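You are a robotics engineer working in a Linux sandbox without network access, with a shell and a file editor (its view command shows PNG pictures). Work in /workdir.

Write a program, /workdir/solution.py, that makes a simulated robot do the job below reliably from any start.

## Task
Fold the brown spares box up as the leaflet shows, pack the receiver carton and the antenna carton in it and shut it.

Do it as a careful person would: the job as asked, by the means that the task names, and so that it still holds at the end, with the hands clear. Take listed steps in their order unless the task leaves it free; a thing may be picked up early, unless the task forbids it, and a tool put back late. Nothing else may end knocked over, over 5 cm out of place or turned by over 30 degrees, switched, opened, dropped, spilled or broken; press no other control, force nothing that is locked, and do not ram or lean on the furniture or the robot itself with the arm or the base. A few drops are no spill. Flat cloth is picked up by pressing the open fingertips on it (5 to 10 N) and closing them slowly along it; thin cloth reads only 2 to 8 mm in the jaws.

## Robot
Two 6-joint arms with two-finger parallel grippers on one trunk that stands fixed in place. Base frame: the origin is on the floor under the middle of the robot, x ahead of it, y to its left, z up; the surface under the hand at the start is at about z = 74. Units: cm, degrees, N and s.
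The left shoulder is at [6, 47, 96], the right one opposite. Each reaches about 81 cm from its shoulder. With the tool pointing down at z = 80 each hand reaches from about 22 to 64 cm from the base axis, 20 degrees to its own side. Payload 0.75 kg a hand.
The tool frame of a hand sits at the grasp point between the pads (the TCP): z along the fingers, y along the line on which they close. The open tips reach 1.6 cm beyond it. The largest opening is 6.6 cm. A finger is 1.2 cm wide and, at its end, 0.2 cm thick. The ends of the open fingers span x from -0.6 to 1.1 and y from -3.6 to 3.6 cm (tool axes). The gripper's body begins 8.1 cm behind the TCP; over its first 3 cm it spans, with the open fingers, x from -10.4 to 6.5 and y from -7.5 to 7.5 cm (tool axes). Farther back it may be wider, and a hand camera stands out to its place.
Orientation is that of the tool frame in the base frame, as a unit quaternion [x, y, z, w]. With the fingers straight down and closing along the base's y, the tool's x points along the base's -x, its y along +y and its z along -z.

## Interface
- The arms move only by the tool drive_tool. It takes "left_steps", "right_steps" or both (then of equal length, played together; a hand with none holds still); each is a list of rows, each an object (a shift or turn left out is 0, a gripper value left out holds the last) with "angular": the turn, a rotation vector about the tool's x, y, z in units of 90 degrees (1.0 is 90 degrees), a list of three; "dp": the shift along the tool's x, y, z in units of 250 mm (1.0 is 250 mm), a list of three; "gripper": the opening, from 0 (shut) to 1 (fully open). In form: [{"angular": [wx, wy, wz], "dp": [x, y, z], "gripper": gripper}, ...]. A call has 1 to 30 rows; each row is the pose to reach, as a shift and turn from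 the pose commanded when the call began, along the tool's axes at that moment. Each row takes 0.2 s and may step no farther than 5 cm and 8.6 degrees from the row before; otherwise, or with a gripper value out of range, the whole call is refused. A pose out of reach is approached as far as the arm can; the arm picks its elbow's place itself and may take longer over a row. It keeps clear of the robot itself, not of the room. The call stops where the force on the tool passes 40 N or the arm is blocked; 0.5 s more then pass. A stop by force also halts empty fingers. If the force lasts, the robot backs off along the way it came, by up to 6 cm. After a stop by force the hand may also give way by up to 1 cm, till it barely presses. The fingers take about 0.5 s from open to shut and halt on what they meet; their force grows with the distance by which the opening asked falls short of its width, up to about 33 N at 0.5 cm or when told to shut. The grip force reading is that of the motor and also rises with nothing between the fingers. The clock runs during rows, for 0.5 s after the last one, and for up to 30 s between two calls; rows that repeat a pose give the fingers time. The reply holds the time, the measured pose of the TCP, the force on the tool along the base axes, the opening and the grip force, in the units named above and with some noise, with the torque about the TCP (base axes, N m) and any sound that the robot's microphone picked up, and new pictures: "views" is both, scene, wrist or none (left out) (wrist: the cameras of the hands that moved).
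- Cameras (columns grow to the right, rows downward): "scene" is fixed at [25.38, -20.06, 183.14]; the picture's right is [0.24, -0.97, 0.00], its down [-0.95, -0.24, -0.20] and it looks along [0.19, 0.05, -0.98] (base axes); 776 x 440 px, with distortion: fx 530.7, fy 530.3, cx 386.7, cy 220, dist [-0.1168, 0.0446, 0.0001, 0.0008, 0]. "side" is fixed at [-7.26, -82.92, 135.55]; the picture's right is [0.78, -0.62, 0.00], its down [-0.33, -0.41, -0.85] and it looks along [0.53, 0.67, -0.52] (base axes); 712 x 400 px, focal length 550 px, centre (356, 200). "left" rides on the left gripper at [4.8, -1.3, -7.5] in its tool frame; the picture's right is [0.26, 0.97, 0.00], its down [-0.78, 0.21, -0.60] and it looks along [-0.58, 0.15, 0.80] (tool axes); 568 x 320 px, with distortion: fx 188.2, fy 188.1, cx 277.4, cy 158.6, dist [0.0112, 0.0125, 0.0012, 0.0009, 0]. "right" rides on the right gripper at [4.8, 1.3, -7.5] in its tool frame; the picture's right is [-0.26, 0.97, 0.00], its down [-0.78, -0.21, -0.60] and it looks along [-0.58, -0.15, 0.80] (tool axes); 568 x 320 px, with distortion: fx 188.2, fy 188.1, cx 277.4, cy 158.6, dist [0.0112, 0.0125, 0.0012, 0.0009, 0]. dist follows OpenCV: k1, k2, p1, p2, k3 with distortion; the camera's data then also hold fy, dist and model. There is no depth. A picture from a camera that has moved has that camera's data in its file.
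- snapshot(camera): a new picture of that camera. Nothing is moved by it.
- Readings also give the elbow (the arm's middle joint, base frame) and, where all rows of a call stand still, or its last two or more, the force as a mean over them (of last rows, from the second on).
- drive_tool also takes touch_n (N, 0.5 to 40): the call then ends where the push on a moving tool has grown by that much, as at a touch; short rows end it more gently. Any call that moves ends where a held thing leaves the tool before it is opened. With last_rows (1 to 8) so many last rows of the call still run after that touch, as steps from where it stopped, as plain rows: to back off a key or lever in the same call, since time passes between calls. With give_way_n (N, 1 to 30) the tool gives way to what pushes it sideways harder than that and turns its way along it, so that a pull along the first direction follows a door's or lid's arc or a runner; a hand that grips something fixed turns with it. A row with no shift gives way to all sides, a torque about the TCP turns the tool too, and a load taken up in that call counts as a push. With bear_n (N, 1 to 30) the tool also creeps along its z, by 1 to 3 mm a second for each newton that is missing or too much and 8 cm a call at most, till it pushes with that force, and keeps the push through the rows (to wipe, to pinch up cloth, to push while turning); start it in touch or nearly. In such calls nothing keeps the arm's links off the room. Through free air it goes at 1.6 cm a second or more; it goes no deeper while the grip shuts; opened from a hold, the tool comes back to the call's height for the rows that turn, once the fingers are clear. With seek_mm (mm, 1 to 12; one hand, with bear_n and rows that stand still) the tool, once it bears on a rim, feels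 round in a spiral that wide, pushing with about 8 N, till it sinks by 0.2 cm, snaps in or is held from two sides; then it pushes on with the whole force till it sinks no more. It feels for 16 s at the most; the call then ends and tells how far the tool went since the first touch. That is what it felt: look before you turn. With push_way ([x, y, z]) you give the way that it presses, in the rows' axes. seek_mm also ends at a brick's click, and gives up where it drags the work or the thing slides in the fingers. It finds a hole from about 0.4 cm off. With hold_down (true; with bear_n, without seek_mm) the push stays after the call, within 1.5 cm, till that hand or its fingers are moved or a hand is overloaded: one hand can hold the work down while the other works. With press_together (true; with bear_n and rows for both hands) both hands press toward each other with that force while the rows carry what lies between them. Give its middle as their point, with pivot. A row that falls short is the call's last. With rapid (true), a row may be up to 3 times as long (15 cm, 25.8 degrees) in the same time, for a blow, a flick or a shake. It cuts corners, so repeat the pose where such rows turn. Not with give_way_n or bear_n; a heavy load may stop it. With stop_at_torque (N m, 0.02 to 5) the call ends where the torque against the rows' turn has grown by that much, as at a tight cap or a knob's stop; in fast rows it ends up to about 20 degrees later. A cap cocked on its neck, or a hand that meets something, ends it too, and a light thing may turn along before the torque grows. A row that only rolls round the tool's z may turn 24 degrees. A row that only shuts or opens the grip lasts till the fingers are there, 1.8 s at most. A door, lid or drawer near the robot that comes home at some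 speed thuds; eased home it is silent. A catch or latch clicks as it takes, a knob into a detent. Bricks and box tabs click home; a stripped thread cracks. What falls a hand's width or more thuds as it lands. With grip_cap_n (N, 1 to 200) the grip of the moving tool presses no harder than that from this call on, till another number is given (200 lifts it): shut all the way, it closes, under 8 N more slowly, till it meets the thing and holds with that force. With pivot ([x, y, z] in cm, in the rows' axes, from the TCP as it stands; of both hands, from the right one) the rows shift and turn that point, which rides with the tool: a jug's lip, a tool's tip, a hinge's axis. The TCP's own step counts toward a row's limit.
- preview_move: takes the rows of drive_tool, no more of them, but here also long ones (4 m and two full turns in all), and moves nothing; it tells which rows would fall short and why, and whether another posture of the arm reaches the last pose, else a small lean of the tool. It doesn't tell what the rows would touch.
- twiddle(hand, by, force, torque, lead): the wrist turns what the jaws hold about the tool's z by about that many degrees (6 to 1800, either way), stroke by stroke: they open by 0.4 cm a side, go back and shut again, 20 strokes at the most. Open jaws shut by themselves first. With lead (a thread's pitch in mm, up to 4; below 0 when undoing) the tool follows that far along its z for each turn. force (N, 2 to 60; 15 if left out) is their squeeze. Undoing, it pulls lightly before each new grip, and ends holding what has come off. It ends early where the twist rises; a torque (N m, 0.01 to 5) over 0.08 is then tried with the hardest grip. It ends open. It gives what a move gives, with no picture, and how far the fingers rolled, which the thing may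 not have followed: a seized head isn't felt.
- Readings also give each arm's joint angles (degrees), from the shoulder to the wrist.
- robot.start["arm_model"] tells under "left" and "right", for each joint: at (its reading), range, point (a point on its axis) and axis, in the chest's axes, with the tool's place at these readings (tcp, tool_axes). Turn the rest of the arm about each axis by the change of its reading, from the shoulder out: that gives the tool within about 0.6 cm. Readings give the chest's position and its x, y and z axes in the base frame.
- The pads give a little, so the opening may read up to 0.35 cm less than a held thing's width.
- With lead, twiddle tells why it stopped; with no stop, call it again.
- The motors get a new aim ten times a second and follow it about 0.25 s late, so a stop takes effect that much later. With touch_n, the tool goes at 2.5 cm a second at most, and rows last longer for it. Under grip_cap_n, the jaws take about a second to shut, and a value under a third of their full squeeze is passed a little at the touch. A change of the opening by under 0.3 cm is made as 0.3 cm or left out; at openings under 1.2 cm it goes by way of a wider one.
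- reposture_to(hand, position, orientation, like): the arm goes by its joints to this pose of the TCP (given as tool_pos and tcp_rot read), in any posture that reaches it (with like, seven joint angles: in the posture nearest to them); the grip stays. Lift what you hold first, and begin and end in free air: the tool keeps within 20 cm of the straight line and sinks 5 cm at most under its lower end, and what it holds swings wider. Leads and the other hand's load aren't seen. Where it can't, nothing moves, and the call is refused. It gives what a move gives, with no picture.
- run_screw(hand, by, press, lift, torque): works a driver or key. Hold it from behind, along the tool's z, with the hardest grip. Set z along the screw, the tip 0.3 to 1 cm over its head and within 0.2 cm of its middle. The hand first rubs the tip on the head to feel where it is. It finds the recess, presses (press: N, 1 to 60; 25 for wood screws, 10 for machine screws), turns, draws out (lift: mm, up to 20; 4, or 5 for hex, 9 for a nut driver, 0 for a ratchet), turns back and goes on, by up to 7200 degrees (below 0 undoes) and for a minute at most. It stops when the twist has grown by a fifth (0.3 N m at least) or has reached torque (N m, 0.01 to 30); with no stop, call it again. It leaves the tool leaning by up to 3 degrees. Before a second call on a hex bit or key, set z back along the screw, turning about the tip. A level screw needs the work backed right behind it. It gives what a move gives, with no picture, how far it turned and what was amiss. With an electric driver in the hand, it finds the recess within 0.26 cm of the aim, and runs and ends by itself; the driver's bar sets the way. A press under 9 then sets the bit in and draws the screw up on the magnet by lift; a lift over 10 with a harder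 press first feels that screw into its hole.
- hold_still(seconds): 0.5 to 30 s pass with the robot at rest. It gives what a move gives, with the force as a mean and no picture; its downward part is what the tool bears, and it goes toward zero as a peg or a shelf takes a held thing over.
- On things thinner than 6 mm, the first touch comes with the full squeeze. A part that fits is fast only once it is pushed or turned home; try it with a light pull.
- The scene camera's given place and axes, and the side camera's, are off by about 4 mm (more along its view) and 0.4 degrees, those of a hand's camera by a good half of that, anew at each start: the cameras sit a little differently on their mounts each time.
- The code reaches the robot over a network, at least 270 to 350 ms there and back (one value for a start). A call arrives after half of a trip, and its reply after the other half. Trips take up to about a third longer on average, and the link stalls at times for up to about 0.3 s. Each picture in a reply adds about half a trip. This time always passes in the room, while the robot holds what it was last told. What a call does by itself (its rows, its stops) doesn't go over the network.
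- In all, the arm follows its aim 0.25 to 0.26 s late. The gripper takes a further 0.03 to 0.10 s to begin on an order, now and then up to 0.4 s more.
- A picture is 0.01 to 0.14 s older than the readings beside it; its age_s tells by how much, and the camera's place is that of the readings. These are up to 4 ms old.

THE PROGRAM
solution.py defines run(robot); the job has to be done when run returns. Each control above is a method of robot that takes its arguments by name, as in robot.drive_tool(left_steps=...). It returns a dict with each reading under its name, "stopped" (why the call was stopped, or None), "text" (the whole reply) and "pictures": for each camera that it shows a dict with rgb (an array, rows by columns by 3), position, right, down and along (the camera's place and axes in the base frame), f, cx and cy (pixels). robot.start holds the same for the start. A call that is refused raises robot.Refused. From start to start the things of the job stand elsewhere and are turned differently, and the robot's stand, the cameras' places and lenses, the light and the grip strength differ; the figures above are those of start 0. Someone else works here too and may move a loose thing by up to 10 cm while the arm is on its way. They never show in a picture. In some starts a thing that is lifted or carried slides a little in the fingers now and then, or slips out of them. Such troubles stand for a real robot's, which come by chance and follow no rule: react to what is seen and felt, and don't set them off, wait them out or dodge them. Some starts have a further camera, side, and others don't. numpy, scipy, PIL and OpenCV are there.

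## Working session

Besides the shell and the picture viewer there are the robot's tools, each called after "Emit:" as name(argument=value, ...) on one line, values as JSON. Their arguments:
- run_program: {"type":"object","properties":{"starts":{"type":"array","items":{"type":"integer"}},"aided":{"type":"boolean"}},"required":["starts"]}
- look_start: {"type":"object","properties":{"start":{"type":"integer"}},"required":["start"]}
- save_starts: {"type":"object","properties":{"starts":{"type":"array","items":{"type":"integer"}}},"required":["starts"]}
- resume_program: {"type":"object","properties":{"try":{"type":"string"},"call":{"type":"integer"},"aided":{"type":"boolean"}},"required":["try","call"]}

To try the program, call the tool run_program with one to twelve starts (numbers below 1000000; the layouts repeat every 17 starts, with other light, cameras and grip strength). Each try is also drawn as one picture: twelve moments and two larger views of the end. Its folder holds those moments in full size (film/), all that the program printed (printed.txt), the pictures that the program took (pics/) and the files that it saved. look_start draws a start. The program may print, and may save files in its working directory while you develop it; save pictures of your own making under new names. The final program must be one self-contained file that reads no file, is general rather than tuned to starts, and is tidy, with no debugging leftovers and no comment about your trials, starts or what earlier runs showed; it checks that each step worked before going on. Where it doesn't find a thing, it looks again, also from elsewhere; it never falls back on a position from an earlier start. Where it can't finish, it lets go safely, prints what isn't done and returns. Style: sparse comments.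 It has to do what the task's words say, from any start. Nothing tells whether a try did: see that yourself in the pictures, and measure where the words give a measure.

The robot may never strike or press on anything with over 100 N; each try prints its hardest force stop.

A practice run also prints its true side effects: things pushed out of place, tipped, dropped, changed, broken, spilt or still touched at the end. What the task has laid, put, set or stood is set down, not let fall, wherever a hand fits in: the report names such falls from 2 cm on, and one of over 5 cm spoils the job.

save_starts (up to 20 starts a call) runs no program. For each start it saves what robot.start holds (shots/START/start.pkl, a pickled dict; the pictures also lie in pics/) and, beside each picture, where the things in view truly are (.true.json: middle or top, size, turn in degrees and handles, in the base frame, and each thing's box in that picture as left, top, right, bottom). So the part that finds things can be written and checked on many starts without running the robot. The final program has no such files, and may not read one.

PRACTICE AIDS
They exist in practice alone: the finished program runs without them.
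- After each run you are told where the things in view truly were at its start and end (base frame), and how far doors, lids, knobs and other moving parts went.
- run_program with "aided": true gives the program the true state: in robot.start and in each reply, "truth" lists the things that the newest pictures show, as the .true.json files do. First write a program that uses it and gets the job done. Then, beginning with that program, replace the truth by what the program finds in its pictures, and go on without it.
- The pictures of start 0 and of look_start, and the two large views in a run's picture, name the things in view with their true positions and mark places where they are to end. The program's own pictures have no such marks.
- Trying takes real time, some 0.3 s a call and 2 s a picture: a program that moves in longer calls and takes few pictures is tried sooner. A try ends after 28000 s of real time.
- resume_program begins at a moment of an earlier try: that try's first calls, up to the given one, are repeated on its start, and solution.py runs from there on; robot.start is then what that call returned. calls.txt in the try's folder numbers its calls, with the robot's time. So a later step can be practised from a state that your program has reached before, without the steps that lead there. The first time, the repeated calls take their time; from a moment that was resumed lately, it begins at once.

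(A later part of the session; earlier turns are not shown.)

```bash
cd /workdir; cat dev/vis.py dev/eyes.py dev/hand.py dev/aid.py
```

```text
import cv2
from scipy.ndimage import map_coordinates
TABLE, CARD = 74.0, 0.3
def mirror(poly, u, v=1): return [(u * x, v * y) for x, y in poly]
def band(w0, y0, w1, y1): return [(w0, y0), (w1, y1), (-w1, y1), (-w0, y0)]
# Flat blank: name -> (parent, outline); an outline's last and first corner span its crease.
PANELS = {'base': (None, band(8.15, -8.7, 8.15, 8.65)),
          'front': ('base', band(8.15, -8.7, 8.15, -14.38)), 'top': ('front', band(7.75, -14.38, 7.75, -15.1)),
          'inner': ('top', band(7.75, -15.1, 7.5, -20.6)), 'back': ('base', band(8.15, 8.65, 8.15, 14.36)),
          'lid': ('back', band(7.7, 14.36, 7.7, 30.7)), 'flap': ('lid', band(7.2, 30.7, 6.1, 35.6))}
for u in (1, -1):
    PANELS['side', u] = 'base', mirror([(8.15, -8.35), (13.85, -8.35), (13.85, 8.35), (8.15, 8.35)], u)
    PANELS['wing', u] = 'lid', mirror([(7.7, 15.1), (9.7, 16.2), (11.4, 18.3), (12.6, 20.4), (12.6, 28.1), (7.7, 29.9)], u)
    for v in (1, -1):
        PANELS['ear', u, v] = ('side', u), mirror([(8.45, 8.35), (8.45, 14.3), (12.7, 14.3), (13.65, 12.3), (13.65, 8.35)], u, v)
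def rim(poly):
    """Per edge of a convex outline: start, end and outward normal."""
    a = np.array([(*c, 0.) for c in poly]); b = np.roll(a, -1, 0)
    n = np.cross(b - a, Z); n /= np.linalg.norm(n, axis=1)[:, None]
    return a, b, n * np.sign(np.sum(n * (a - a.mean(0)), 1))[:, None]
RIMS = {k: rim(poly) for k, (_, poly) in PANELS.items()}
def covers(k, Q, margin=0):
    a, _, n = RIMS[k]
    return np.all(Q @ n.T - np.sum(a * n, 1) < margin, -1)
def rim_points(k, step, creases):
    """Place, direction and outward normal of points round a panel, with or without its creases."""
    out = []
    for a, b, n in zip(*RIMS[k]):
        m = int(np.linalg.norm(b - a) / step)
        P = a + (b - a) * ((np.arange(m) + 0.5) / max(m, 1))[:, None]
        if not creases: P = P[~np.any([covers(j, P + 0.05 * n, 0.01) for j in PANELS if j != k], 0)]
        if k == 'inner' and n[1] < -0.9: P[(abs(P[:, 0]) > 2.9) & (abs(P[:, 0]) < 6), 1] -= 0.3
        out += [(p, unit(b - a), n) for p in P]
    return np.array(out).reshape(-1, 3, 3)
BORDERS = {k: rim_points(k, 0.6, True) for k in PANELS}
CUTS = {k: rim_points(k, 0.2, False) for k in PANELS}
class Blank:
    """The box's place on the table and the angles of its creases."""
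    def __init__(s, x, y, yaw, fold=None): s.x, s.y, s.yaw, s.fold = x, y, yaw, dict(fold or {})
    @property
    def c(s): return np.array([s.x, s.y, TABLE])
    @property
    def R(s): return rz(s.yaw)
    def W(s, *p): return s.c + s.R @ np.array(p, float)
    def frames(s):
        F = {'base': (s.R, s.c + CARD / 2 * Z)}
        for k, (parent, _) in PANELS.items():
            if parent:
                a, _, n = RIMS[k]; R, t = F[parent]
                H = rot(np.cross(Z, n[-1]), s.fold.get(k, 0))
                F[k] = R @ H, t + R @ (a[0] - H @ a[0])
        return F
    def depth(s, eye, P, F, skip=None):
        """For the rays from the eye through P: the nearest panel's distance, with P at 1."""
        best = np.full(len(P), np.inf)
        for k, (R, t) in F.items():
            if k == skip: continue
            e, d = R.T @ (eye - t), (P - eye) @ R
            m = -e[2] / np.where(abs(d[:, 2]) < 1e-9, 1e-9, d[:, 2])
            best = np.where((m > 0) & (m < best) & covers(k, e + m[:, None] * d), m, best)
        return best
    def outline(s, eye, panels=PANELS, clear=0.6):
        """Points (panel, flat place, along, outward) of the edges that are seen against the table."""
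        F = s.frames(); out = []
        for k in panels:
            R, t = F[k]; P, T, N = BORDERS[k].transpose(1, 0, 2)
            ray = P - R.T @ (eye - t); side = np.cross(ray, T)
            side *= np.sign(np.sum(side * N, 1))[:, None] / np.linalg.norm(side, axis=1)[:, None]
            P = P + np.sign(side[:, 2:]) * Z * CARD / 2
            seen = np.all([np.isinf(s.depth(eye, (P + d * side) @ R.T + t, F, k)) for d in (0.1, clear)], 0)
            out += [(k, P[seen], T[seen], side[seen])]
        return out
    def place(s, edges):
        F = s.frames()
        return [np.vstack([e[i] @ F[e[0]][0].T + (F[e[0]][1] if i == 1 else 0) for e in edges]) for i in (1, 2, 3)]
class View:
    def __init__(s, pic):
        s.rgb = np.asarray(pic['rgb'])[..., :3].astype(np.float32)
        s.p = np.array(pic['position'], float)
        s.R = Rot.from_matrix(np.column_stack([pic['right'], pic['down'], pic['along']])).as_matrix()
        s.f = np.array([pic['f'], pic.get('fy', pic['f'])]); s.c = np.array([pic['cx'], pic['cy']])
        s.dist = np.zeros(5) if pic.get('dist') is None else np.array(pic['dist'], float)
        s.lum = np.log(cv2.GaussianBlur(s.rgb[..., 0] + s.rgb[..., 1], (0, 0), 0.7) + 20)
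        s.dim = np.percentile(s.lum, 75) - 0.95
    def project(s, P, p=None, R=None):
        Q = (P - (s.p if p is None else p)) @ (s.R if R is None else R)
        z = np.maximum(Q[..., 2], 0.3 * np.linalg.norm(Q, axis=-1)); x, y = Q[..., 0] / z, Q[..., 1] / z
        k1, k2, p1, p2, k3 = s.dist; r = x * x + y * y; k = 1 + r * (k1 + r * (k2 + r * k3))
        x, y = x * k + 2 * p1 * x * y + p2 * (r + 2 * x * x), y * k + p1 * (r + 2 * y * y) + 2 * p2 * x * y
        return np.stack([x, y], -1) * s.f + s.c
    def sample(s, img, uv):
        return map_coordinates(img, [uv[..., 1], uv[..., 0]], order=1, cval=np.nan)
    def normals(s, P, T, N):
        uv = s.project(P); t = s.project(P + 0.05 * T) - uv; t /= np.linalg.norm(t, axis=1)[:, None] + 1e-9
        n = t[:, ::-1] * [1, -1]
        return uv, t, n * np.sign(np.sum(n * (s.project(P + 0.05 * N) - uv), 1))[:, None]
    def find_edges(s, P, T, N, reach):
        """Where the picture steps from card to brighter table near each point: pixel, normal, found."""
        uv, t, n = s.normals(P, T, N); d = np.arange(-reach - 3, reach + 3.1, 0.5)
        line = uv[:, None] + d[:, None] * n[:, None]
        L = np.mean([s.sample(s.lum, line + a * t[:, None]) for a in (-1.5, 0, 1.5)], 0)
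        rise = np.nan_to_num(L[:, 8:-4] - L[:, 4:-8]); lo, hi = L[:, :-12], L[:, 12:]
        rise[~((hi - lo > 0.02) & (lo > s.dim))] = 0
        i = np.clip(np.argmax(np.minimum(rise, 0.25) + 0.1 * rise - 0.03 * abs(d[6:-6]) / reach, 1), 1, rise.shape[1] - 2)
        a, b, c = (rise[np.arange(len(i)), i + j] for j in (-1, 0, 1))
        shift = d[6:-6][i] + 0.25 * np.clip((a - c) / np.minimum(a - 2 * b + c, -1e-6), -2, 2)
        return uv + shift[:, None] * n, n, (b > 0.035) & (a > 0) & (c > 0)
def solve(residual, x, prior, scale, rounds=4):
    """Robust Gauss-Newton; prior holds each unknown's spread about zero."""
    for _ in range(rounds):
        r = residual(x); J = np.column_stack([(residual(x + 1e-3 * e) - r) / 1e-3 for e in np.eye(len(x))])
        w = 1 / (1 + (r / scale) ** 2) ** 2
        x = x - np.linalg.solve(J.T @ (J * w[:, None]) + np.diag(1 / prior ** 2), J.T @ (w * r) + x / prior ** 2)
    return x, residual(x)
def turn(v): return Rot.from_rotvec(np.radians(v)).as_matrix()
def aim_camera(view, box, search=8):
    """Corrects the view's pose till the known blank lies where it is seen; returns the points that fit."""
    P, T, N = box.place(box.outline(view.p)); R0 = view.R
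    if search:
        blur = cv2.GaussianBlur(view.lum, (0, 0), 2); best = -1
        uv, t, n = view.normals(P, T, N)
        for a in np.arange(-search, search + 0.1, 1):
            for b in np.arange(-search, search + 0.1, 1):
                for c in (-search / 2, 0, search / 2):
                    R = R0 @ turn([a, b, c]); uv = view.project(P, R=R)
                    step = np.nan_to_num(view.sample(blur, uv + 3 * n) - view.sample(blur, uv - 3 * n))
                    score = np.sum(np.clip(step, -0.12, 0.12) * (abs(step) < 0.6))
                    if score > best: best, view.R = score, R
    for reach in (8, 6, 4, 3, 2):
        P, T, N = box.place(box.outline(view.p))
        uv, n, ok = view.find_edges(P, T, N, reach); P, uv, n = P[ok], uv[ok], n[ok]
        x, r = solve(lambda x: np.sum((view.project(P, view.p + x[:3], view.R @ turn(x[3:])) - uv) * n, 1),
                     np.zeros(6), np.array([1, 1, 1, 3, 3, 3.]), reach / 2)
        view.p, view.R = view.p + x[:3], view.R @ turn(x[3:])
    ok = abs(r) < 1.2
    return P[ok], uv[ok], n[ok], r[ok]
STEP = 0.25
GRID = np.stack(np.meshgrid(np.arange(0, 85, STEP), np.arange(-70, 65, STEP), TABLE, indexing='ij'), -1)[:, :, 0]
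def cell(P): return (np.asarray(P)[..., :2] - GRID[0, 0, :2]) / STEP
class Map:
    """A picture laid out on the table's plane, in colours relative to the wood's."""
    def __init__(s, view, height=0):
        uv = view.project(GRID + height * Z).astype(np.float32)
        rgb = cv2.remap(cv2.GaussianBlur(view.rgb, (0, 0), 0.7), uv[..., 0], uv[..., 1], cv2.INTER_LINEAR)
        s.seen = rgb.sum(-1) > 0; L = np.log(rgb + 8)
        C = np.stack([np.log(rgb[..., 0] + rgb[..., 1] + 20), L[..., 0] - L[..., 1], L[..., 1] - L[..., 2]], -1)
        pool = C[s.seen & (abs(GRID[..., 0] - 42) < 12) & (abs(GRID[..., 1]) < 50)]
        s.lum, s.red, s.yellow = (C - np.median(pool[pool[:, 0] >= np.percentile(pool[:, 0], 65)], 0)).transpose(2, 0, 1)
        s.warm = s.seen & (abs(s.red) < 0.2) & (abs(s.yellow) < 0.2) & (s.lum > -0.8)
def search_box(view, box, yaws, reach):
    """The box's place, within reach of where it was, at which its outline meets the most edges."""
    M = Map(view); L = cv2.GaussianBlur(M.lum, (0, 0), 1.6)
    G = np.stack(np.gradient(L), -1); size = np.linalg.norm(G, axis=-1, keepdims=True)
    G = (G / np.maximum(size, 0.03) * cv2.erode(M.warm.astype(np.uint8), np.ones((7, 7)))[..., None]).astype(np.float32)
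    near = np.linalg.norm(GRID - box.c, axis=-1) < reach; found = []
    for yaw in yaws:
        b = Blank(box.x, box.y, yaw, box.fold); P, T, N = b.place(b.outline(view.p))
        flat = lambda P: view.p + (P - view.p) * ((TABLE - view.p[2]) / (P[:, 2] - view.p[2]))[:, None]
        n = np.cross(flat(P + T) - flat(P), Z); n *= (np.sign(np.sum(n * (flat(P + 0.1 * N) - flat(P)), 1)) / np.linalg.norm(n, axis=1))[:, None]
        ij = np.round((flat(P) - b.c)[:, :2] / STEP).astype(int); r = np.abs(ij).max()
        K = np.zeros((2 * r + 1, 2 * r + 1, 2), np.float32); K[ij[:, 0] + r, ij[:, 1] + r] = n[:, :2]
        S = near * sum(cv2.filter2D(G[..., i], -1, K[..., i], borderType=cv2.BORDER_CONSTANT) for i in (0, 1))
        i = np.unravel_index(np.argmax(S), S.shape); found.append((S[i] / len(P), *GRID[i][:2], yaw))
    score, x, y, yaw = max(found)
    return Blank(x, y, yaw, box.fold), score
def fit_box(views, box, creases=(), reaches=(5, 3, 2)):
    """Refines the box's place and the named creases on the views; also gives the share of the outline that fits."""
    for reach in reaches:
        seen = []; total = 0
        for v in views:
            edges = box.outline(v.p); uv, n, ok = v.find_edges(*box.place(edges), reach)
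            seen.append((v, edges, uv, n, ok)); total += len(ok)
        def moved(x): return Blank(box.x + x[0], box.y + x[1], box.yaw + x[2], {**box.fold, **{k: box.fold.get(k, 0) + a for k, a in zip(creases, x[3:])}})
        def residual(x):
            b = moved(x)
            return np.concatenate([np.sum((v.project(b.place(e)[0]) - uv) * n, 1)[ok] for v, e, uv, n, ok in seen])
        x, r = solve(residual, np.zeros(3 + len(creases)), np.array([1, 1, 2] + [5.] * len(creases)), reach / 2, 3)
        box = moved(x)
    return box, np.sum(abs(r) < 1) / total
def dark_line(views, box, k):
    """How well a panel's cut edges lie on the dark line that the card's flutes show."""
    F = box.frames(); R, t = F[k]; P, T, N = CUTS[k].transpose(1, 0, 2) @ R.T; P = P + t; found = []
    for v in views:
        ray = (v.p - P) / np.linalg.norm(v.p - P, axis=1)[:, None]
        uv, _, n = v.normals(P, T, np.cross(ray, T) + 1e-6)
        width = np.maximum(0.3 * v.f[0] / np.linalg.norm(v.p - P, axis=1), 2)[:, None]
        a, b, c = (v.sample(v.lum, uv + j * width * n) for j in (-1, 0, 1)); sides = np.minimum(a, c)
        ok = (np.sum(ray * N, 1) > 0.35) & (box.depth(v.p, P, F, k) > 0.99) & (sides > v.dim)
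        found += list(np.clip(sides - b, -0.1, 0.4)[ok])
    return np.sum(found) / (len(found) + 12)
def crease_angle(views, box, k, angles):
    scores = [dark_line(views, Blank(box.x, box.y, box.yaw, {**box.fold, k: a}), k) for a in angles]
    return angles[np.argmax(scores)], max(scores)
SPREAD = {'scene': [.4] * 6, 'left': [.2] * 3 + [.25] * 3 + [1.5, 1, 1, 3, 3, 3]}
SPREAD['right'] = SPREAD['left']
class Eyes:
    """The cameras, with the errors of their mounts and of the arms' joints."""
    def __init__(s, bot):
        s.bot = bot; s.error = {c: np.zeros(len(p)) for c, p in SPREAD.items()}; s.marks = []; s.places = []
    def placed(s, v, e):
        if v.cam == 'scene': return v.given[0] + e[:3], v.given[1] @ turn(e[3:])
        p, R = fk(v.cam, v.q + e[6:])
        return p + R @ (v.given[0] + e[:3]), R @ turn(e[3:6]) @ v.given[1]
    def take(s, cam):
        v = View(s.bot.call('snapshot', camera=cam)['pictures'][cam]); v.cam = cam; v.given = v.p, v.R
        if cam != 'scene':
            p, R = s.bot.read(cam); v.q = ik(cam, p, R); v.given = R.T @ (v.p - p), R.T @ v.R
        v.p, v.R = s.placed(v, s.error[cam])
        return v
    def calibrate(s, views, box):
        """Fits the errors to these views of the flat blank, and to earlier ones; returns the blank's place."""
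        marks = []; s.places.append([box.x, box.y, box.yaw]); i = len(s.places) - 1
        for v in views:
            P, uv, n, r = aim_camera(v, box, 0 if v.cam == 'scene' else 3 if s.error[v.cam].any() else 8)
            if len(r) > 45: marks.append((v, i, (P - box.c) @ box.R, uv, n))
        s.adjust(s.marks + marks, 6)
        box = Blank(*s.places[i]); marks = []
        for v in views:
            v.p, v.R = s.placed(v, s.error[v.cam])
            P, T, N = box.place(box.outline(v.p)); uv, n, ok = v.find_edges(P, T, N, 3)
            marks.append((v, i, (P[ok] - box.c) @ box.R, uv[ok], n[ok]))
        s.marks += marks; r = s.adjust(s.marks, 1.2)
        for h in SH: s.bot.correct(h, s.error[h][6:])
        print('calibrated', [len(m[2]) for m in marks], np.mean(abs(r) < 1).round(2), *s.error.values(), sep='\n  ')
        return Blank(*s.places[i])
    def adjust(s, marks, scale):
        def unpack(x): return dict(zip(SPREAD, np.split(x[:30], [6, 18]))), start + x[30:].reshape(-1, 3)
        def residual(x):
            error, places = unpack(x); out = []
            for v, i, P, uv, n in marks:
                b = Blank(*places[i])
                out.append(np.sum((v.project(P @ b.R.T + b.c, *s.placed(v, error[v.cam])) - uv) * n, 1))
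            return np.concatenate(out) / 2
        start = np.array(s.places)
        x, r = solve(residual, np.concatenate([*s.error.values(), 0 * start.ravel()]),
                     np.concatenate([*SPREAD.values(), 3 + 0 * start.ravel()]), scale / 2, 6)
        s.error, places = unpack(x); s.places = list(places)
        return 2 * r
OPEN = 6.6
def lean(ax, ay, jaw): return frame([-td(ax), -td(ay), -1], [jaw[0], jaw[1], 0])
def reachable(h, p, R, spare=1.0):
    q = ik(h, p, R)
    return np.linalg.norm(p - 20 * R[:, 2] - SH[h]) < 58.5 - spare and np.all((q > LIM[:, 0] + 4) & (q < LIM[:, 1] - 4))
class Hand:
    """One hand, with places given for a fingertip (k: -1 or 1, 0 between them) in the box's frame."""
    def __init__(s, job, h): s.job, s.B, s.h = job, job.B, h
    @property
    def w(s): return s.B.last[s.h + '_grip_width']
    def tip(s, k=0):
        p, R = s.B.pose(s.h); box = s.job.box
        return box.R.T @ (p + R @ [0.4, k * s.w / 2, 1.6] - box.c)
    def at(s, P, R, k=0, w=None, grip=None, F=(0, 0, 0), box=None, **o):
        box = box or s.job.box; R = box.R @ R
        if grip is not None: o['g'] = grip / OPEN
        if w is None: w = s.w if grip is None else grip
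        return box.W(*P) - R @ [0.4, k * w / 2, 1.6], R, {**o, 'F': box.R @ np.array(F, float)}
    def go(s, *way, **kw): return s.B.go(**{s.h: list(way)}, **kw)
    def travel(s, p, R, o={}, z=88):
        p0, R0, _ = s.B.aim[s.h]; up = lambda p: np.append(p[:2], max(p[2], z))
        qa, qb = ik(s.h, up(p0), R0), ik(s.h, up(p), R)
        n = int(max(np.linalg.norm(up(p) - up(p0)) / 6, np.abs(qb - qa).max() / 10)) + 1
        way = [(up(p0), R0)] + [fk(s.h, qa + (qb - qa) * i / n) for i in range(1, n + 1)]
        way = [(up(a), b) for a, b in way]
        way[-1] += (o,)
        s.go(*way, (p, R), hold=2, free=True)
    def land(s, P, R, k=0, force=2):
        s.go(s.at(np.add(P, 1.0 * Z), R, k), v=1, hold=2, free=True)
        s.go(s.at(np.add(P, 0.6 * Z), R, k), v=.2, hold=2, free=True)
        s.go(s.at(np.add(P, -0.3 * Z), R, k), v=.4, hold=1)
        s.B.aim[s.h] = s.B.pose(s.h) + (-3 * Z,)
        s.go(s.at(s.tip(k), R, k, F=-force * Z), hold=1)
    def hold(s, P, R, w=1.5, force=15):
        s.travel(*s.at(np.add(P, 8 * Z), R, grip=w)); s.land(P, R, force=force)
    def lift(s, dz=2):
        p, R = s.B.pose(s.h); s.go((p, R), (p + dz * Z, s.B.aim[s.h][1]), v=1)
    def park(s): s.travel(np.array([28, 42 if s.h == 'left' else -46, 102.]), DOWN if s.h == 'left' else DOWN)
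SHORT = {'right side': ('side', 1), 'left side': ('side', -1), 'right front ear': ('ear', 1, -1), 'right back ear': ('ear', 1, 1), 'left front ear': ('ear', -1, -1), 'left back ear': ('ear', -1, 1),
         'front wall': 'front', 'wall top': 'top', 'inner wall': 'inner', 'back wall': 'back', 'lid': 'lid', 'right lid wing': ('wing', 1), 'left lid wing': ('wing', -1), 'lid flap': 'flap'}
def nick(k): return k[:3] if isinstance(k, str) else k[0][0].upper() + 'NF'[k[1] < 0] + ('' if len(k) < 3 else 'bf'[k[2] < 0])
def true_state(r):
    T = {t['name']: t for t in r.get('truth', [])}
    return T.get('brown spares box'), {SHORT[n[17:]]: t['now'] for n, t in T.items() if 'now' in t and n[17:] in SHORT}, T
def tell(J, tag=''):
    b, f, _ = true_state(J.B.last)
    print(f'[{len(J.B.log)-1}]', tag, '|', *((*b['centre'][:2], b['yaw'] % 360, f"t{b['tilt']}" if b['tilt'] else '') if b else ()), ' '.join(f'{nick(k)}={a:.0f}' for k, a in f.items() if abs(a) > 1.5))
def peek(J, cam, tag=''):
    J.B.call('snapshot', camera=cam); tell(J, tag)
def stash(J):
    J.B.log[-1][2]['state'] = pickle.dumps((J.B.cmd, J.B.aim, J.B.dq, J.B.side, J.eyes.error, vars(J.box), J.edge))
def unstash(J):
    i, state, last = STATE; J.B.log *= i + 1; J.B.last.update(last)
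    J.B.cmd, J.B.aim, J.B.dq, J.B.side, J.eyes.error, b, J.edge = pickle.loads(state); J.box = Blank(**b)
```

```bash
cd /workdir; cat dev/st.py dev/e8.py
```

```text
WORK_Y = -8
class Job:
    def __init__(s, robot):
        s.B = Bot(robot); s.eyes = Eyes(s.B); s.L, s.R = Hand(s, 'left'), Hand(s, 'right')
        s.box = Blank(40, -12, 180); s.edge = 23
    def find_blank(s):
        s.L.park(); s.R.park(); v = s.eyes.take('scene')
        s.box, score = search_box(v, s.box, np.arange(0, 360, 3), 45)
        s.box, share = fit_box([v], s.box); s.edge = table_edge(Map(v))
        tell(s, f'found {s.box.x:.2f} {s.box.y:.2f} {s.box.yaw:.1f} {score:.2f} {share:.2f} edge {s.edge}')
    def look(s, tag='', cams=('scene',), wide=True):
        views = [s.eyes.take(c) for c in cams]
        b, score = search_box(views[0], s.box, s.box.yaw + np.arange(-12, 13, 3), 12) if wide else (s.box, 0)
        s.box, share = fit_box(views, b)
        tell(s, f'{tag} {s.box.x:.2f} {s.box.y:.2f} {s.box.yaw:.1f} {score:.2f} {share:.2f}'); stash(s)
        if share < 0.15: raise Stopped('lost')
    def survey(s, H, keys, P, R):
        H.travel(*H.at(P, R, grip=OPEN)); v = s.eyes.take(H.h); true = true_state(s.B.last)[1]
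        s.box, share = fit_box([v], s.box); out = ''
        for k in keys:
            a, score = crease_angle([v], s.box, k, np.arange(0, 150, 1.5)); s.box.fold[k] = true.get(k, a)
            out += f' {nick(k)}={a:.0f}({score:.2f})'
        tell(s, f'survey {s.box.x:.2f} {s.box.y:.2f} {s.box.yaw:.1f} {share:.2f}{out}'); stash(s)
    def calibrate(s, hands):
        views = [s.eyes.take('scene')]
        for H in hands:
            for jaw, x, y in (((1, 0), 0, 10), ((0, -1), 4, 12), ((-1, 0), 0, 4)):
                for ax, ay, z in ((-22, 0, 10), (22, -22, 15), (0, 25, 12)):
                    if H is s.L: ay -= 15
                    for k in np.arange(0, 1.01, 0.1):
                        p, R, o = H.at((x, y - 12 * (H is s.L), z), lean(ax, ay, jaw), grip=OPEN)
                        p[:2] += k * 20 * unit(SH[H.h][:2] + [20, 0] - p[:2]); p[0] = max(p[0], 31)
                        if reachable(H.h, p, R):
                            H.travel(p, R, o, z=90); views.append(s.eyes.take(H.h)); break
            H.park()
        s.box = s.eyes.calibrate(views, s.box)
        tell(s, f'{s.box.x:.2f} {s.box.y:.2f} {s.box.yaw:.1f}'); stash(s)
    def slide(s, x, y):
        H = s.R; R = lean(0, 10, (0, -1)); H.hold((0, 3, CARD), R, 1.5, 8)
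        P = H.tip(); s.box.x, s.box.y = x, y
        for _ in range(2): H.go(H.at(P, R, F=-8 * Z), v=1.2, hold=2, free=True)
        H.lift(); H.park(); s.look('slid')
    def square(s, x, y):
        grips = [(s.L, (0, -11.5, CARD), lean(0, -25, (0, -1))), (s.R, (0, 19, CARD), lean(0, 10, (0, -1)))]
        for H, P, R in grips: H.hold(P, R, 1.5, 7)
        b = s.box; steps = [Blank(b.x, b.y, a) for a in np.linspace(b.yaw, 180, 8)] + [Blank(x, y, 180)]
        s.B.go(**{H.h: [H.at(H.tip(), R, F=-7 * Z, box=b, n=2 if b is not steps[-1] else 10) for b in steps] for H, P, R in grips}, hold=2)
        s.box = Blank(x, y, 180, b.fold)
        for H, P, R in grips: H.lift(); H.park()
        s.look('square')
    def pinch(s, H, edge, out, jaw, span, top=42):
        out = np.array([*out, 0.]); k = np.sign(np.dot(out[:2], jaw)); axis = np.cross(out, Z)
        w = min(span + 0.9, OPEN); ori = lambda a: rot(axis, a - np.degrees(0.33 / w)) @ lean(0, 0, jaw)
        P = np.array([*edge, CARD]) - (w - 0.3) * out; N = -19 * Z - 4 * out
        H.travel(*H.at(P + 7 * Z, ori(0), -k, grip=w)); H.land(P, ori(0), -k, 19)
        P = H.tip(-k)
        H.go(H.at(P, ori(0), -k, w - 0.35, grip=w - 1.05, F=N), hold=4, grip_cap_n=11)
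        log = []
        for a in np.arange(6, top + 1, 6):
            P[2] = H.tip(-k)[2]; r = H.go(H.at(P, ori(a), -k, H.w, grip=w - 1.4 if a == 30 else None, F=N), w=3, hold=1, grip_cap_n=11 if a < 24 else 8)
            log.append((H.w, r[H.h + '_grasp_force']))
            if r[H.h + '_grasp_force'] < 1.5: break
        peek(s, H.h, f' rolled {H.tip(-k)} {log}')
        P = H.tip(-k)
        H.go(H.at(P, ori(a), -k, F=-3 * Z, n=3), H.at(P + 0.6 * Z, ori(a), -k, grip=OPEN, n=2), hold=1)
        H.go(H.at(P + 3 * Z - out, ori(a - 10), -k), H.at(P + 7 * Z, ori(0), -k), v=1.5, grip_cap_n=200)
    def side(s, u, wait):
        H = s.R; jaw = (-1, 0); k = -u; R = lean(0, 15, jaw); y = 3; a0 = 17
        s.L.hold((0, -6, CARD), lean(0, -35, (1, 0)), force=18)
        def way(a):
            r = 5.7 if a < 90 else 4.4; drop = 1.3 * (a < 90)
            return (u * (8.15 + r * cd(a) + .15 * sd(a)), y, 0.15 + r * sd(a) - .15 * cd(a) - drop)
        H.travel(*H.at((u * 14.6, y, 7), R, k, grip=OPEN))
        H.go(H.at((u * 14.6, y, 0.6), R, k), v=1.5, hold=2, free=True)
        H.go(H.at(way(a0), R, k, F=-5 * u * X), v=.5, hold=2)
        H.go(*[H.at(way(a), R, k, F=-5 * u * X) for a in (30, 45, 60)], v=.6, hold=1); peek(s, H.h, f'carry {H.tip(k)}')
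        H.go(H.at(way(80), R, k), H.at(way(90), R, k), H.at(way(105), R, k), v=1, hold=1, free=True)
        s.box.fold['side', u] = 92; s.look(f'mid {H.tip(k)}', (H.h, 'scene'), False)
        H.go(H.at(way(120), R, k), v=1, hold=1, free=True)
        for a in (133, 133): H.go(H.at(way(a), R, k), hold=2, free=True)
        s.B.call('hold_still', seconds=wait)
        peek(s, H.h, f'over {H.tip(k)}')
        H.go(*[H.at(way(a), R, k) for a in (120, 105, 90)], H.at((u * 10.7, y, 4.8), R, k), H.at((u * 10.7, y, 8), R, k), v=1.5)
        s.box.fold['side', u] = 76; s.L.lift(); s.L.park(); H.park(); s.look('rest')
    def ear(s, H, u, v, start=0, top=146):
        side = s.box.fold['side', u]; R = lean(-u * max(0, (top - 150) + (side - 85)), 40 * v, (v, 0))
        def way(a, off=0.45, t=0.9):
            r = np.interp(a, [90, 148], [5.2, 4.6])
            e = r * cd(a) + off * sd(a); n = r * sd(a) - off * cd(a)
            return np.array([u * (8.15 + t * cd(side) - n * sd(side)), v * (8.35 + e), max(1.1, 0.15 + t * sd(side) + n * cd(side))])
        P = way(start, 2.4)
        H.travel(*H.at(P + 7 * Z, R, grip=0)); H.go(H.at(P, R), v=1.5, hold=1, free=True)
        H.go(*[H.at(way(a), R) for a in range(start, top - 10, 15)], v=1, hold=1, free=True)
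        H.go(H.at(way(top), R), hold=3, free=True); peek(s, H.h, f'ear {H.tip() - way(top)}')
        H.go(*[H.at(way(a), R) for a in (145, 130, 115, 100, 85, 70)], H.at(way(70) + 6 * Z, R), v=1.5); s.box.fold['ear', u, v] = 84
    def brace(s):
        H = s.R; R = lean(0, 60, (1, 0)); P = np.array([0, 4.2, 6.0])
        H.travel(*H.at(P + 5 * Z, R, grip=OPEN)); H.go(H.at(P + 1.5 * Z, R), v=1, hold=2, free=True)
        for z, w, f in ((5.6, 6.6, 3), (5.2, 6.6, 6), (4.9, 5.8, 7), (4.6, 5.0, 8), (4.3, 4.2, 10), (4.3, 3.6, 14)):
            r = H.go(H.at((0, 4.2, z), R, grip=w, F=-f * Z, n=3), hold=2); peek(s, H.h, f'braced {H.tip()} {H.w} {r["right_grasp_force"]}')
        peek(s, 'left'); stash(s)
    def chain(s, a, b, c, d=4.4):
        P = np.array([0, -8.7, 0.15])
        for r, t in ((5.68, a), (0.72, a + b), (d, a + b + c), (0.15, a + b + c - 90)): P += r * np.array([0, -cd(t), sd(t)])
        return P
    def front(s):
        H = s.L; jaw = (0, -1); k = -1; way = s.chain; R = lean(0, -50, jaw)
        s.R.hold((0, 3, CARD), lean(0, 25, (-1, 0)), 0, 12)
        H.travel(*H.at((0, -22, 7), R, k, grip=0)); H.go(H.at((0, -22, 0.7), R, k), v=1.5, hold=2, free=True)
        H.go(H.at((0, -19.3, 0.7), R, k), *[H.at(way(*a), R, k) for a in ((15, 3, 20), (30, 4, 22), (45, 5, 23), (65, 6, 24), (82, 6, 24))], v=.8, hold=1, free=True); peek(s, H.h, 'up')
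        H.go(*[H.at(way(*a), R, k) for a in ((65, 3, 18), (45, 0, 14), (30, 0, 14))], v=1.5, hold=1, free=True)
        s.R.lift(8); peek(s, H.h, 'rest'); stash(s)
    def roll(s):
        H = s.L; jaw = (0, -1); k = -1; way = s.chain; R = lean(0, -42, jaw)
        H.go(H.at(way(42, 0, 14, 2.8), R, k, grip=0), H.at(way(55, 3, 18, 2.8), R, k, grip=0), H.at(way(62, 4, 20, 2.8), R, k, grip=6, n=8), *[H.at(way(*a, 2.8), R, k, grip=6) for a in ((75, 6, 24), (89, 9, 28))], v=.8, hold=1, free=True); peek(s, H.h, 'up')
        for a, b, c, d, tilt in ((90, 25, 36, 2.8, 42), (90, 50, 40, 2.8, 40), (89, 72, 42, 2.8, 25), (89, 85, 45, 3.4, 10), (89, 88, 48, 4.4, 3), (89, 88, 55, 5, 0)):
            P = way(a, b, c, d); w = ((P[1] + 8.7) * sd(a) + (P[2] - 0.15) * cd(a) + 0.3) / sd(a + tilt); R = lean(0, -tilt, jaw)
            r = H.go(H.at(P, R, k, grip=min(w, 6) if a + b + c > 175 else 6, n=6), hold=1); peek(s, H.h, f'{a} {H.tip(k) - P} {H.w} {r["left_grasp_force"]}')
        stash(s)
        for w in (3.6, 2.9, 2.2, 1.5, 0.9, 0):
            r = H.go(H.at((0, -8.85 + max(w, 1) / 2, 1.3), R, grip=w, n=2), hold=2); peek(s, H.h, f'shut {H.w} {H.tip()} {r["left_grasp_force"]}')
        stash(s)
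        H.go(H.at(H.tip(), R, grip=2.4), hold=3); peek(s, H.h, f'open {H.w}')
        H.go(H.at(H.tip(), R, grip=5), hold=3); peek(s, H.h, f'open {H.w}'); H.lift(8)
    def over(s, key, hinge, out, jaw, top, tilt=(0, 15), span=4.9):
        H = s.R; out = np.array([*out, 0.]); k = np.sign(np.dot(out[:2], jaw)); R = lean(*tilt, jaw); hinge = np.array([*hinge, 0.15])
        def way(a):
            r = span if a < 90 else span - 1.1
            return hinge + (r * cd(a) + .15 * sd(a)) * out + (r * sd(a) - .15 * cd(a) - 1.1 * (a < 90) + 0.3 * (a < 20)) * Z
        P = hinge + (span + 0.8) * out
        H.travel(*H.at(P + 7 * Z, R, k, grip=OPEN))
        H.go(H.at(P + 0.45 * Z, R, k), v=1.5, hold=2, free=True)
        H.go(H.at(way(17), R, k, F=-5 * out), v=.5, hold=2)
        H.go(*[H.at(way(a), R, k, F=-5 * out) for a in (30, 45, 60)], v=.6, hold=1); peek(s, H.h, f'carry {H.tip(k) - way(60)}')
        H.go(*[H.at(way(a), R, k) for a in np.arange(80, top - 4, 12)], v=1, hold=1, free=True)
        for _ in range(2): H.go(H.at(way(top), R, k), hold=2, free=True)
        peek(s, H.h, f'over {H.tip(k) - way(top)}')
        H.go(*[H.at(way(a), R, k) for a in np.arange(top - 15, 0.64 * top - 25, -15)], v=1.5)
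        H.go(H.at(H.tip(k) + 0.7 * out, R, k), H.at(H.tip(k) + 0.7 * out + 5 * Z, R, k), v=1.5); s.box.fold[key] = 0.64 * top - 8.8; peek(s, H.h, 'rest')
    def cover(s, a, b=0, d=16.34, c=0, r=0):
        P = np.array([0, 8.65, 0.15])
        for length, t in ((5.71, a), (d, a + b), (r, a + b + c), (0.15, a + b + c - 90)): P += length * np.array([0, cd(t), sd(t)])
        return P
    def steady(s):
        s.L.hold((0, -8.3, 6.0), lean(0, -45, (0, -1)), 0, 10)
    def back(s):
        H = s.R; R = lean(0, 50, (0, -1)); k = 1; way = s.cover
        H.travel(*H.at((0, 37, 7), R, k, grip=0)); H.go(H.at((0, 37, 0.7), R, k), v=1.5, hold=2, free=True)
        H.go(H.at((0, 34, 0.7), R, k), *[H.at(way(a, 3, c=22, r=3), R, k) for a in (8, 16, 24, 32)], v=1.2, hold=1, free=True); peek(s, 'scene', 'lift')
        H.go(*[H.at(way(a, 3, c=22, r=3), R, k) for a in range(40, 97, 8)], v=2, hold=1, free=True); peek(s, 'scene', 'up')
        H.go(*[H.at(way(a, 3, c=22, r=3), R, k) for a in range(88, 23, -8)], v=2.5, hold=1, free=True); peek(s, 'scene', 'rest')
        P = H.tip(k); H.go(H.at(P + 5 * Y, R, k), H.at(P + 5 * Y + 12 * Z, R, k))
        R = lean(0, 0, (0, -1)); inside = lambda a: way(a, 0, 8) + 0.3 * Z
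        H.go(H.at(inside(45) + 14 * Z, R), H.at(inside(45) + 4 * Z, R), *[H.at(inside(a), R) for a in (45, 30, 15, 6)], v=2, hold=1, free=True)
        H.land(inside(0), R, force=6); peek(s, 'scene', 'flat')
        H.lift(12); peek(s, 'scene', 'rest'); stash(s)
    def rear(s):
        H = s.R; k = 1; way = s.cover; ori = lambda t: lean(0, np.interp(t, (70, 125), (50, 25)), (0, -1)); R = ori(0)
        H.travel(*H.at((0, 36, 7), R, k, grip=0)); H.go(H.at((0, 35, 1.5), R, k), v=1.5, hold=2, free=True)
        H.go(*[H.at(way(a, 2, c=62, r=2), R, k) for a in (0, 8, 16, 24, 32)], v=1.2, hold=1, free=True); peek(s, 'scene', 'lift')
        H.go(*[H.at(way(min(t, 90), max(t - 90, 5), c=62, r=2), ori(t), k) for t in range(40, 129, 8)], v=2, hold=2, free=True); peek(s, 'scene', 'up')
        H.go(*[H.at(way(a, b, c=56, r=2), ori(a + b), k) for a, b in ((85, 33), (78, 29), (70, 25), (62, 22), (54, 19), (46, 16), (38, 14), (30, 12))], v=2.5, hold=1, free=True); peek(s, 'scene', 'rest')
        R = lean(0, 55, (0, -1)); H.go(H.at(way(25, 10, 16), R, k), H.at(way(28, 12, 12), R, k), v=2, hold=1, free=True)
        H.go(*[H.at(way(a, 18, 12), R, k) for a in range(40, 91, 10)], v=2, hold=1, free=True); peek(s, 'scene', 'up')
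        H.go(H.at(way(90, 28, 10), lean(0, 45, (0, -1)), k), H.at(way(90, 32, 5.2), lean(0, 35, (0, -1)), k), v=1.5, hold=1, free=True); peek(s, 'scene', 'bent')
        stash(s)
    def cup(s, phi, d=5.2):
        P = s.cover(89, 91 - phi, d)
        return s.R.at(P, lean(0, 35, (0, -1)), 1, grip=min((8.95 - P[1]) / cd(35), OPEN))
    def tuck(s):
        L, R = s.L, s.R; jaw = (0, -1)
        R.go(s.cup(50), s.cup(40), s.cup(28), v=.4, hold=2, free=True); peek(s, 'scene', 'cup')
        if true_state(s.B.last)[1].get('lid', 90) < 55: raise Stopped('lid')
        L.lift(1); L.go(L.at((0, -13.5, 7.8), lean(0, -45, jaw)), v=1.5)
        R.go(s.cup(23), v=.3, hold=2, free=True); peek(s, 'scene', 'cup')
        T = lean(0, -26, jaw); L.go(L.at((0, -13, 7.8), T), hold=2, free=True); peek(s, 'left', 'horn')
        L.go(L.at((0, -9.5, 7.2), T), v=.6, hold=1); peek(s, 'scene', 'horn')
        L.go(L.at((0, -7.4, 6.6), T, F=2 * Y), v=.5, hold=2); peek(s, 'scene', f'horn {L.tip()}')
        if true_state(s.B.last)[1].get('flap', 100) < 95: raise Stopped('flap')
        R.go(s.cup(16), v=.2, hold=2); peek(s, 'scene', 'in')
        s.B.go(left=[L.at((0, -8.2, 6.6), T, n=5)], right=[s.cup(11)], v=.2, hold=2); peek(s, 'scene', 'in')
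        L.go(L.at((0, -10, 7), T), L.at((0, -10, 14), lean(0, -15, jaw)), v=1.5)
        L.go(L.at((0, -6, 11), lean(0, -15, jaw)), hold=1, free=True); L.go(L.at((0, -6.3, 5.9), lean(0, -15, jaw), F=-3 * Z), v=.3, hold=3); peek(s, 'scene', f'shut {L.tip()}')
        R.go(R.at(R.tip() + [0, 3, 4], lean(0, 35, jaw), grip=OPEN)); R.park(); peek(s, 'scene', 'shut'); stash(s)
        L.lift(5); L.park(); peek(s, 'scene', 'free'); s.B.call('hold_still', seconds=20); peek(s, 'scene', 'free')
def table_edge(M):
    bare = np.mean((M.warm & (M.lum > -0.4))[:, 80:-80], 1)
    return GRID[np.argmax(bare > 0.35), 0, 0]
def run(robot):
    J = Job(robot); L, R = J.L, J.R; unstash(J)
    try:
        J.box.x, J.box.y, J.box.yaw = 40.45, 5.55, 175.1
        J.tuck()
    except Stopped as e: print('STOP', e)
    finally:
        J.B.save()
```

```bash
cd /workdir; ls; ls runs | tail -5; ls runs/044_start10; ls shots/0; cat shots/0/pics/*scene*.true.json | head -c 3000; cat dev/util.py dev/mont.py dev/fl.py dev/ov.py dev/fo.py dev/maps.py
```

```text
a.png
b.png
dev
m0.png
m1.png
m2.png
mk.sh
pics
rs.sh
runs
shots
solution.py
start0
tab.py
040_start10
041_start10
042_start10
043_start10
044_start10
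calls.txt
film
film.png
log.pkl
pics
printed.txt
solution.py
pics
start.pkl
{"time_s": 0.0, "things": [{"name": "brown spares box", "centre": [45.5, -20.2, 74.1], "size": [16.3, 17.3, 0.3], "yaw": -155.0, "tilt": 0, "foot_top_z": [74.0, 74.3], "box": [364, 194, 457, 280]}, {"name": "receiver carton", "centre": [38.3, 13.6, 74.8], "size": [9.2, 5.2, 1.6], "yaw": 153.0, "tilt": 0, "foot_top_z": [74.0, 75.6], "box": [223, 202, 272, 252]}, {"name": "brown spares box inside", "top": [45.6, -20.3, 74.3], "size": [13.6, 13.6], "yaw": -155.0}, {"name": "antenna carton", "centre": [53.7, 14.5, 74.8], "size": [12.0, 4.2, 1.6], "yaw": 139.0, "tilt": 0, "foot_top_z": [74.0, 75.6], "box": [235, 135, 294, 182]}, {"name": "brown spares box right side", "centre": [35.5, -24.8, 74.1], "moves": "turns", "axis": [-0.42, 0.91, 0.0], "pivot": [38.1, -23.6, 74.1], "now": -0.0, "shut_open": [90.0, 0.0], "box": [380, 270, 466, 307]}, {"name": "brown spares box right front ear", "centre": [30.7, -14.6, 74.1], "handles": [[30.2, -12.4, 74.1]], "moves": "turns", "axis": [0.91, 0.42, 0.0], "pivot": [31.9, -17.3, 74.1], "now": -0.0, "shut_open": [90.0, 0.0], "box": [351, 281, 385, 309]}, {"name": "brown spares box right back ear", "centre": [40.3, -35.0, 74.1], "handles": [[41.6, -36.9, 74.1]], "moves": "turns", "axis": [-0.91, -0.42, 0.0], "pivot": [39.0, -32.4, 74.1], "now": 0.0, "shut_open": [90.0, 0.0], "box": [460, 259, 493, 290]}, {"name": "brown spares box front wall", "centre": [40.6, -9.7, 74.1], "moves": "turns", "axis": [0.91, 0.42, 0.0], "pivot": [41.8, -12.3, 74.1], "now": -0.0, "shut_open": [90.0, 0.0], "box": [337, 204, 379, 286]}, {"name": "brown spares box wall top", "centre": [39.2, -6.8, 74.1], "moves": "turns", "axis": [0.91, 0.42, 0.0], "pivot": [39.4, -7.2, 74.1], "now": -0.0,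 "shut_open": [90.0, 0.0], "box": [335, 210, 351, 284]}, {"name": "brown spares box back wall", "centre": [50.4, -30.6, 74.1], "moves": "turns", "axis": [-0.91, -0.42, 0.0], "pivot": [49.2, -28.0, 74.1], "now": -0.0, "shut_open": [90.0, 0.0], "box": [448, 183, 489, 260]}, {"name": "brown spares box inner wall", "centre": [37.9, -4.0, 74.1], "handles": [[37.1, -2.2, 74.1]], "moves": "turns", "axis": [0.91, 0.42, 0.0], "pivot": [39.1, -6.5, 74.1], "now": -0.0, "shut_open": [90.0, 0.0], "box": [309, 211, 348, 288]}, {"name": "brown spares box left side", "centre": [55.5, -15.5, 74.1], "moves": "turns", "axis": [0.42, -0.91, 0.0], "pivot": [52.9, -16.7, 74.1], "now": -0.0, "shut_open": [90.0, 0.0], "box": [360, 163, 441, 203]}, {"name": "brown spares box left front ear", "centre": [50.7, -5.3, 74.1], "handles": [[48.7, -3.7, 74.1]], "moves": "turns", "axis": [0.91, 0.42, 0.0], "pivot": [52.0, -7.9, 74.1], "now": -0.0, "shut_open": [90.0, 0.0], "box": [334, 179, 365, 207]}, {"name": "brown spares box left back ear", "centre": [60.2, -25.7, 74.1], "handles": [[60.2, -28.2, 74.1]], "moves": "turns", "axis": [-0.91, -0.42, 0.0], "pivot": [59.0, -23.0, 74.1], "now": 0.0, "shut_open": [90.0, 0.0], "box": [437, 161, 470, 186]}, {"name": "brown spares box right lid wiimport json,glob,pickle,numpy as np,cv2
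from PIL import Image
np.set_printoptions(precision=2, suppress=True, linewidth=170)
def loadpic(path):
    c=json.load(open(path.replace('.png','.json')))
    c={k:(np.array(v) if isinstance(v,list) else v) for k,v in c.items()}
    c['rgb']=np.array(Image.open(path).convert('RGB')); return c
def proj(c,P):
    P=np.asarray(P,float)-c['position']; z=P@c['along']; x=P@c['right']/z; y=P@c['down']/z
    d=c.get('dist')
    if d is not None:
        r=x*x+y*y; k=1+d[0]*r+d[1]*r*r+d[4]*r**3
        x,y=x*k+2*d[2]*x*y+d[3]*(r+2*x*x), y*k+d[2]*(r+2*y*y)+2*d[3]*x*y
    return np.stack([c['cx']+c['f']*x,c['cy']+c.get('fy',c['f'])*y],-1)
def truth(i):
    T={}
    for f in glob.glob(f'/workdir/shots/{i}/pics/*.true.json'):
        for t in json.load(open(f))['things']: T[t['name']]=t
    return T
def rz(a):
    a=np.radians(a);return np.array([[np.cos(a),-np.sin(a),0],[np.sin(a),np.cos(a),0],[0,0,1]])
import sys
from PIL import Image, ImageDraw
def mont(files,out,cols=2,scale=1.0,crop=None):
    ims=[]
    for f in files:
        im=Image.open(f).convert('RGB')
        if crop: im=im.crop(crop)
        im=im.resize((int(im.width*scale),int(im.height*scale)),Image.LANCZOS)
        ImageDraw.Draw(im).text((3,3),f.split('/')[-1],fill=(255,0,255)); ims.append(im)
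    w=max(i.width for i in ims);h=max(i.height for i in ims);rows=(len(ims)+cols-1)//cols
    M=Image.new('RGB',(w*cols,h*rows))
    for j,im in enumerate(ims): M.paste(im,((j%cols)*w,(j//cols)*h))
    M.save(out)
if __name__=='__main__':
    a=sys.argv[1:]; cols=int(a[0]); sc=float(a[1]); crop=None
    if ',' in a[2]: crop=tuple(map(int,a.pop(2).split(',')))
    mont(a[2:],'/workdir/a.png',cols,sc,crop)
import sys,glob; sys.path.insert(0,'/workdir/dev')
from lib import *
L=pickle.load(open(sorted(glob.glob('/workdir/runs/%s*/log.pkl'%sys.argv[1]))[0],'rb'))
h=sys.argv[2]; a,b=int(sys.argv[3]),int(sys.argv[4])
for i,(n,ar,r,cmd,aim,dq) in enumerate(L):
    if not a<=i<=b or h+'_tool_pos' not in r or n=='snapshot': continue
    q=ik(h,np.array(r[h+'_tool_pos']),Rot.from_quat(r[h+'_tcp_rot']).as_matrix()); p,R=fk(h,q+dq[h]); w=r[h+'_grip_width']
    t=[p+R@[.4,k*w/2,1.6]-[0,0,74] for k in (-1,1)]
    print(i,'tips',*t,'err',p-aim[h][0],np.round(rvec(R@aim[h][1].T),1),'F',np.round(r.get(h+'_mean force',r[h+'_wrist_force'])),'ask',np.round(aim[h][2]),'w',w,r[h+'_grasp_force'],(r['stopped'] or '')[:200])
import sys,glob; sys.path.insert(0,'/workdir/dev')
from cal import *
def load(run):
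    run=sorted(glob.glob(f'/workdir/runs/{run}*'))[0] if not run.startswith('/') else run
    L=pickle.load(open(run+'/log.pkl','rb')); files=sorted(f for f in glob.glob(run+'/pics/*.png') if not f.split('/')[-1].startswith('000'))
    files.sort(key=lambda f:int(f.split('/')[-1].split('_')[0]))
    idx=[(j,c) for j,e in enumerate(L) if e[0]!='start' for c in e[2]['cams']]
    files=files[len(files)-len(idx):]; out={}; last={}
    for j,e in enumerate(L):
        last={**last,**e[2]}
        for (jj,c),f in zip(idx,files):
            if jj==j: out[j]=(c,f,last)
    return L,out
def view(L,pics,j):
    c,f,last=pics[j]; assert c in f
    k=next(i for i in list(range(j,len(L)))+list(range(j,0,-1)) if 'state' in L[i][2]); st=pickle.loads(L[k][2]['state'])
    class B:
        def call(s,*a,**k): return {'pictures':{c:loadpic(f)}}
        def read(s,h): return np.array(last[h+'_tool_pos']),Rot.from_quat(last[h+'_tcp_rot']).as_matrix()
    E=Eyes(B()); E.error=st[4]; return E.take(c),Blank(**st[5]),true_state(L[j][2])
def wire(v,box,s=1.6):
    im=cv2.resize(v.rgb.astype(np.uint8),None,fx=s,fy=s,interpolation=cv2.INTER_CUBIC); F=box.frames()
    for k,(R,t) in F.items():
        P=BORDERS[k][:,0]@R.T+t; ok=box.depth(v.p,P,F,k)>0.99
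        for q in v.project(P[ok]): cv2.circle(im,tuple(np.int32((q+.5)*s-.5)),1,(255,0,255),-1)
    return im
if __name__=='__main__':
    L,pics=load(sys.argv[1]); ims=[]
    for j in sys.argv[2:]:
        v,box,(b,f,_)=view(L,pics,int(j.strip('r'))); box.fold.update(f)
        ims.append(wire(v,box,1.6 if v.cam!='scene' else 1.17) if 'r' not in j else cv2.resize(v.rgb.astype(np.uint8),(909,512)))
    tile(ims,2)
import sys; sys.path.insert(0,'/workdir/dev')
from ov import *
def show(v,box,reach=3,s=4):
    edges=box.outline(v.p); P,T,N=box.place(edges); uv,n,ok=v.find_edges(P,T,N,reach); q=v.project(P)
    c=np.int32(v.project(box.W(0,6,0))); x0,y0=max(c[0]-120,0),max(c[1]-110,0)
    im=cv2.resize(v.rgb[y0:y0+220,x0:x0+240].astype(np.uint8),None,fx=s,fy=s,interpolation=cv2.INTER_CUBIC)
    for a,b,o in zip(q,uv,ok):
        cv2.circle(im,tuple(np.int32((a-[x0,y0]+.5)*s-.5)),2,(255,0,255),-1)
        if o: cv2.circle(im,tuple(np.int32((b-[x0,y0]+.5)*s-.5)),1,(0,255,0),-1)
    return im
if __name__=='__main__':
    L,pics=load(sys.argv[1]); v,box,(b,f,_)=view(L,pics,int(sys.argv[2])); print(vars(box))
    t=Blank(*b['centre'][:2],b['yaw'],box.fold)
    cv2.imwrite('/workdir/a.png',np.hstack([show(v,box),show(v,t)])[...,::-1])
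import sys; sys.path.insert(0,'/workdir/dev')
from lib import *
from util import loadpic, truth
G=np.stack(np.meshgrid(np.arange(85,5,-.25),np.arange(85,-65,-.25),74.,indexing='ij'),-1)[:,:,0]
ims=[]
for i in map(int,sys.argv[1:]):
    v=View(loadpic(f'/workdir/shots/{i}/pics/000_scene.png')); uv=v.project(G).astype(np.float32)
    im=cv2.remap(v.rgb,uv[...,0],uv[...,1],cv2.INTER_LINEAR).astype(np.uint8).copy()
    for x in range(10,85,10):
        for y in range(-60,85,10): cv2.circle(im,(int((85-y)*4),int((85-x)*4)),3 if y==0 else 1,(255,0,255),-1)
    cv2.putText(im,str(i),(5,310),0,.7,(255,255,255),2); ims.append(im)
ims+=[ims[0]*0]*(-len(ims)%3)
cv2.imwrite('/workdir/a.png',np.vstack([np.hstack(ims[j:j+3]) for j in range(0,len(ims),3)])[...,::-1])
```

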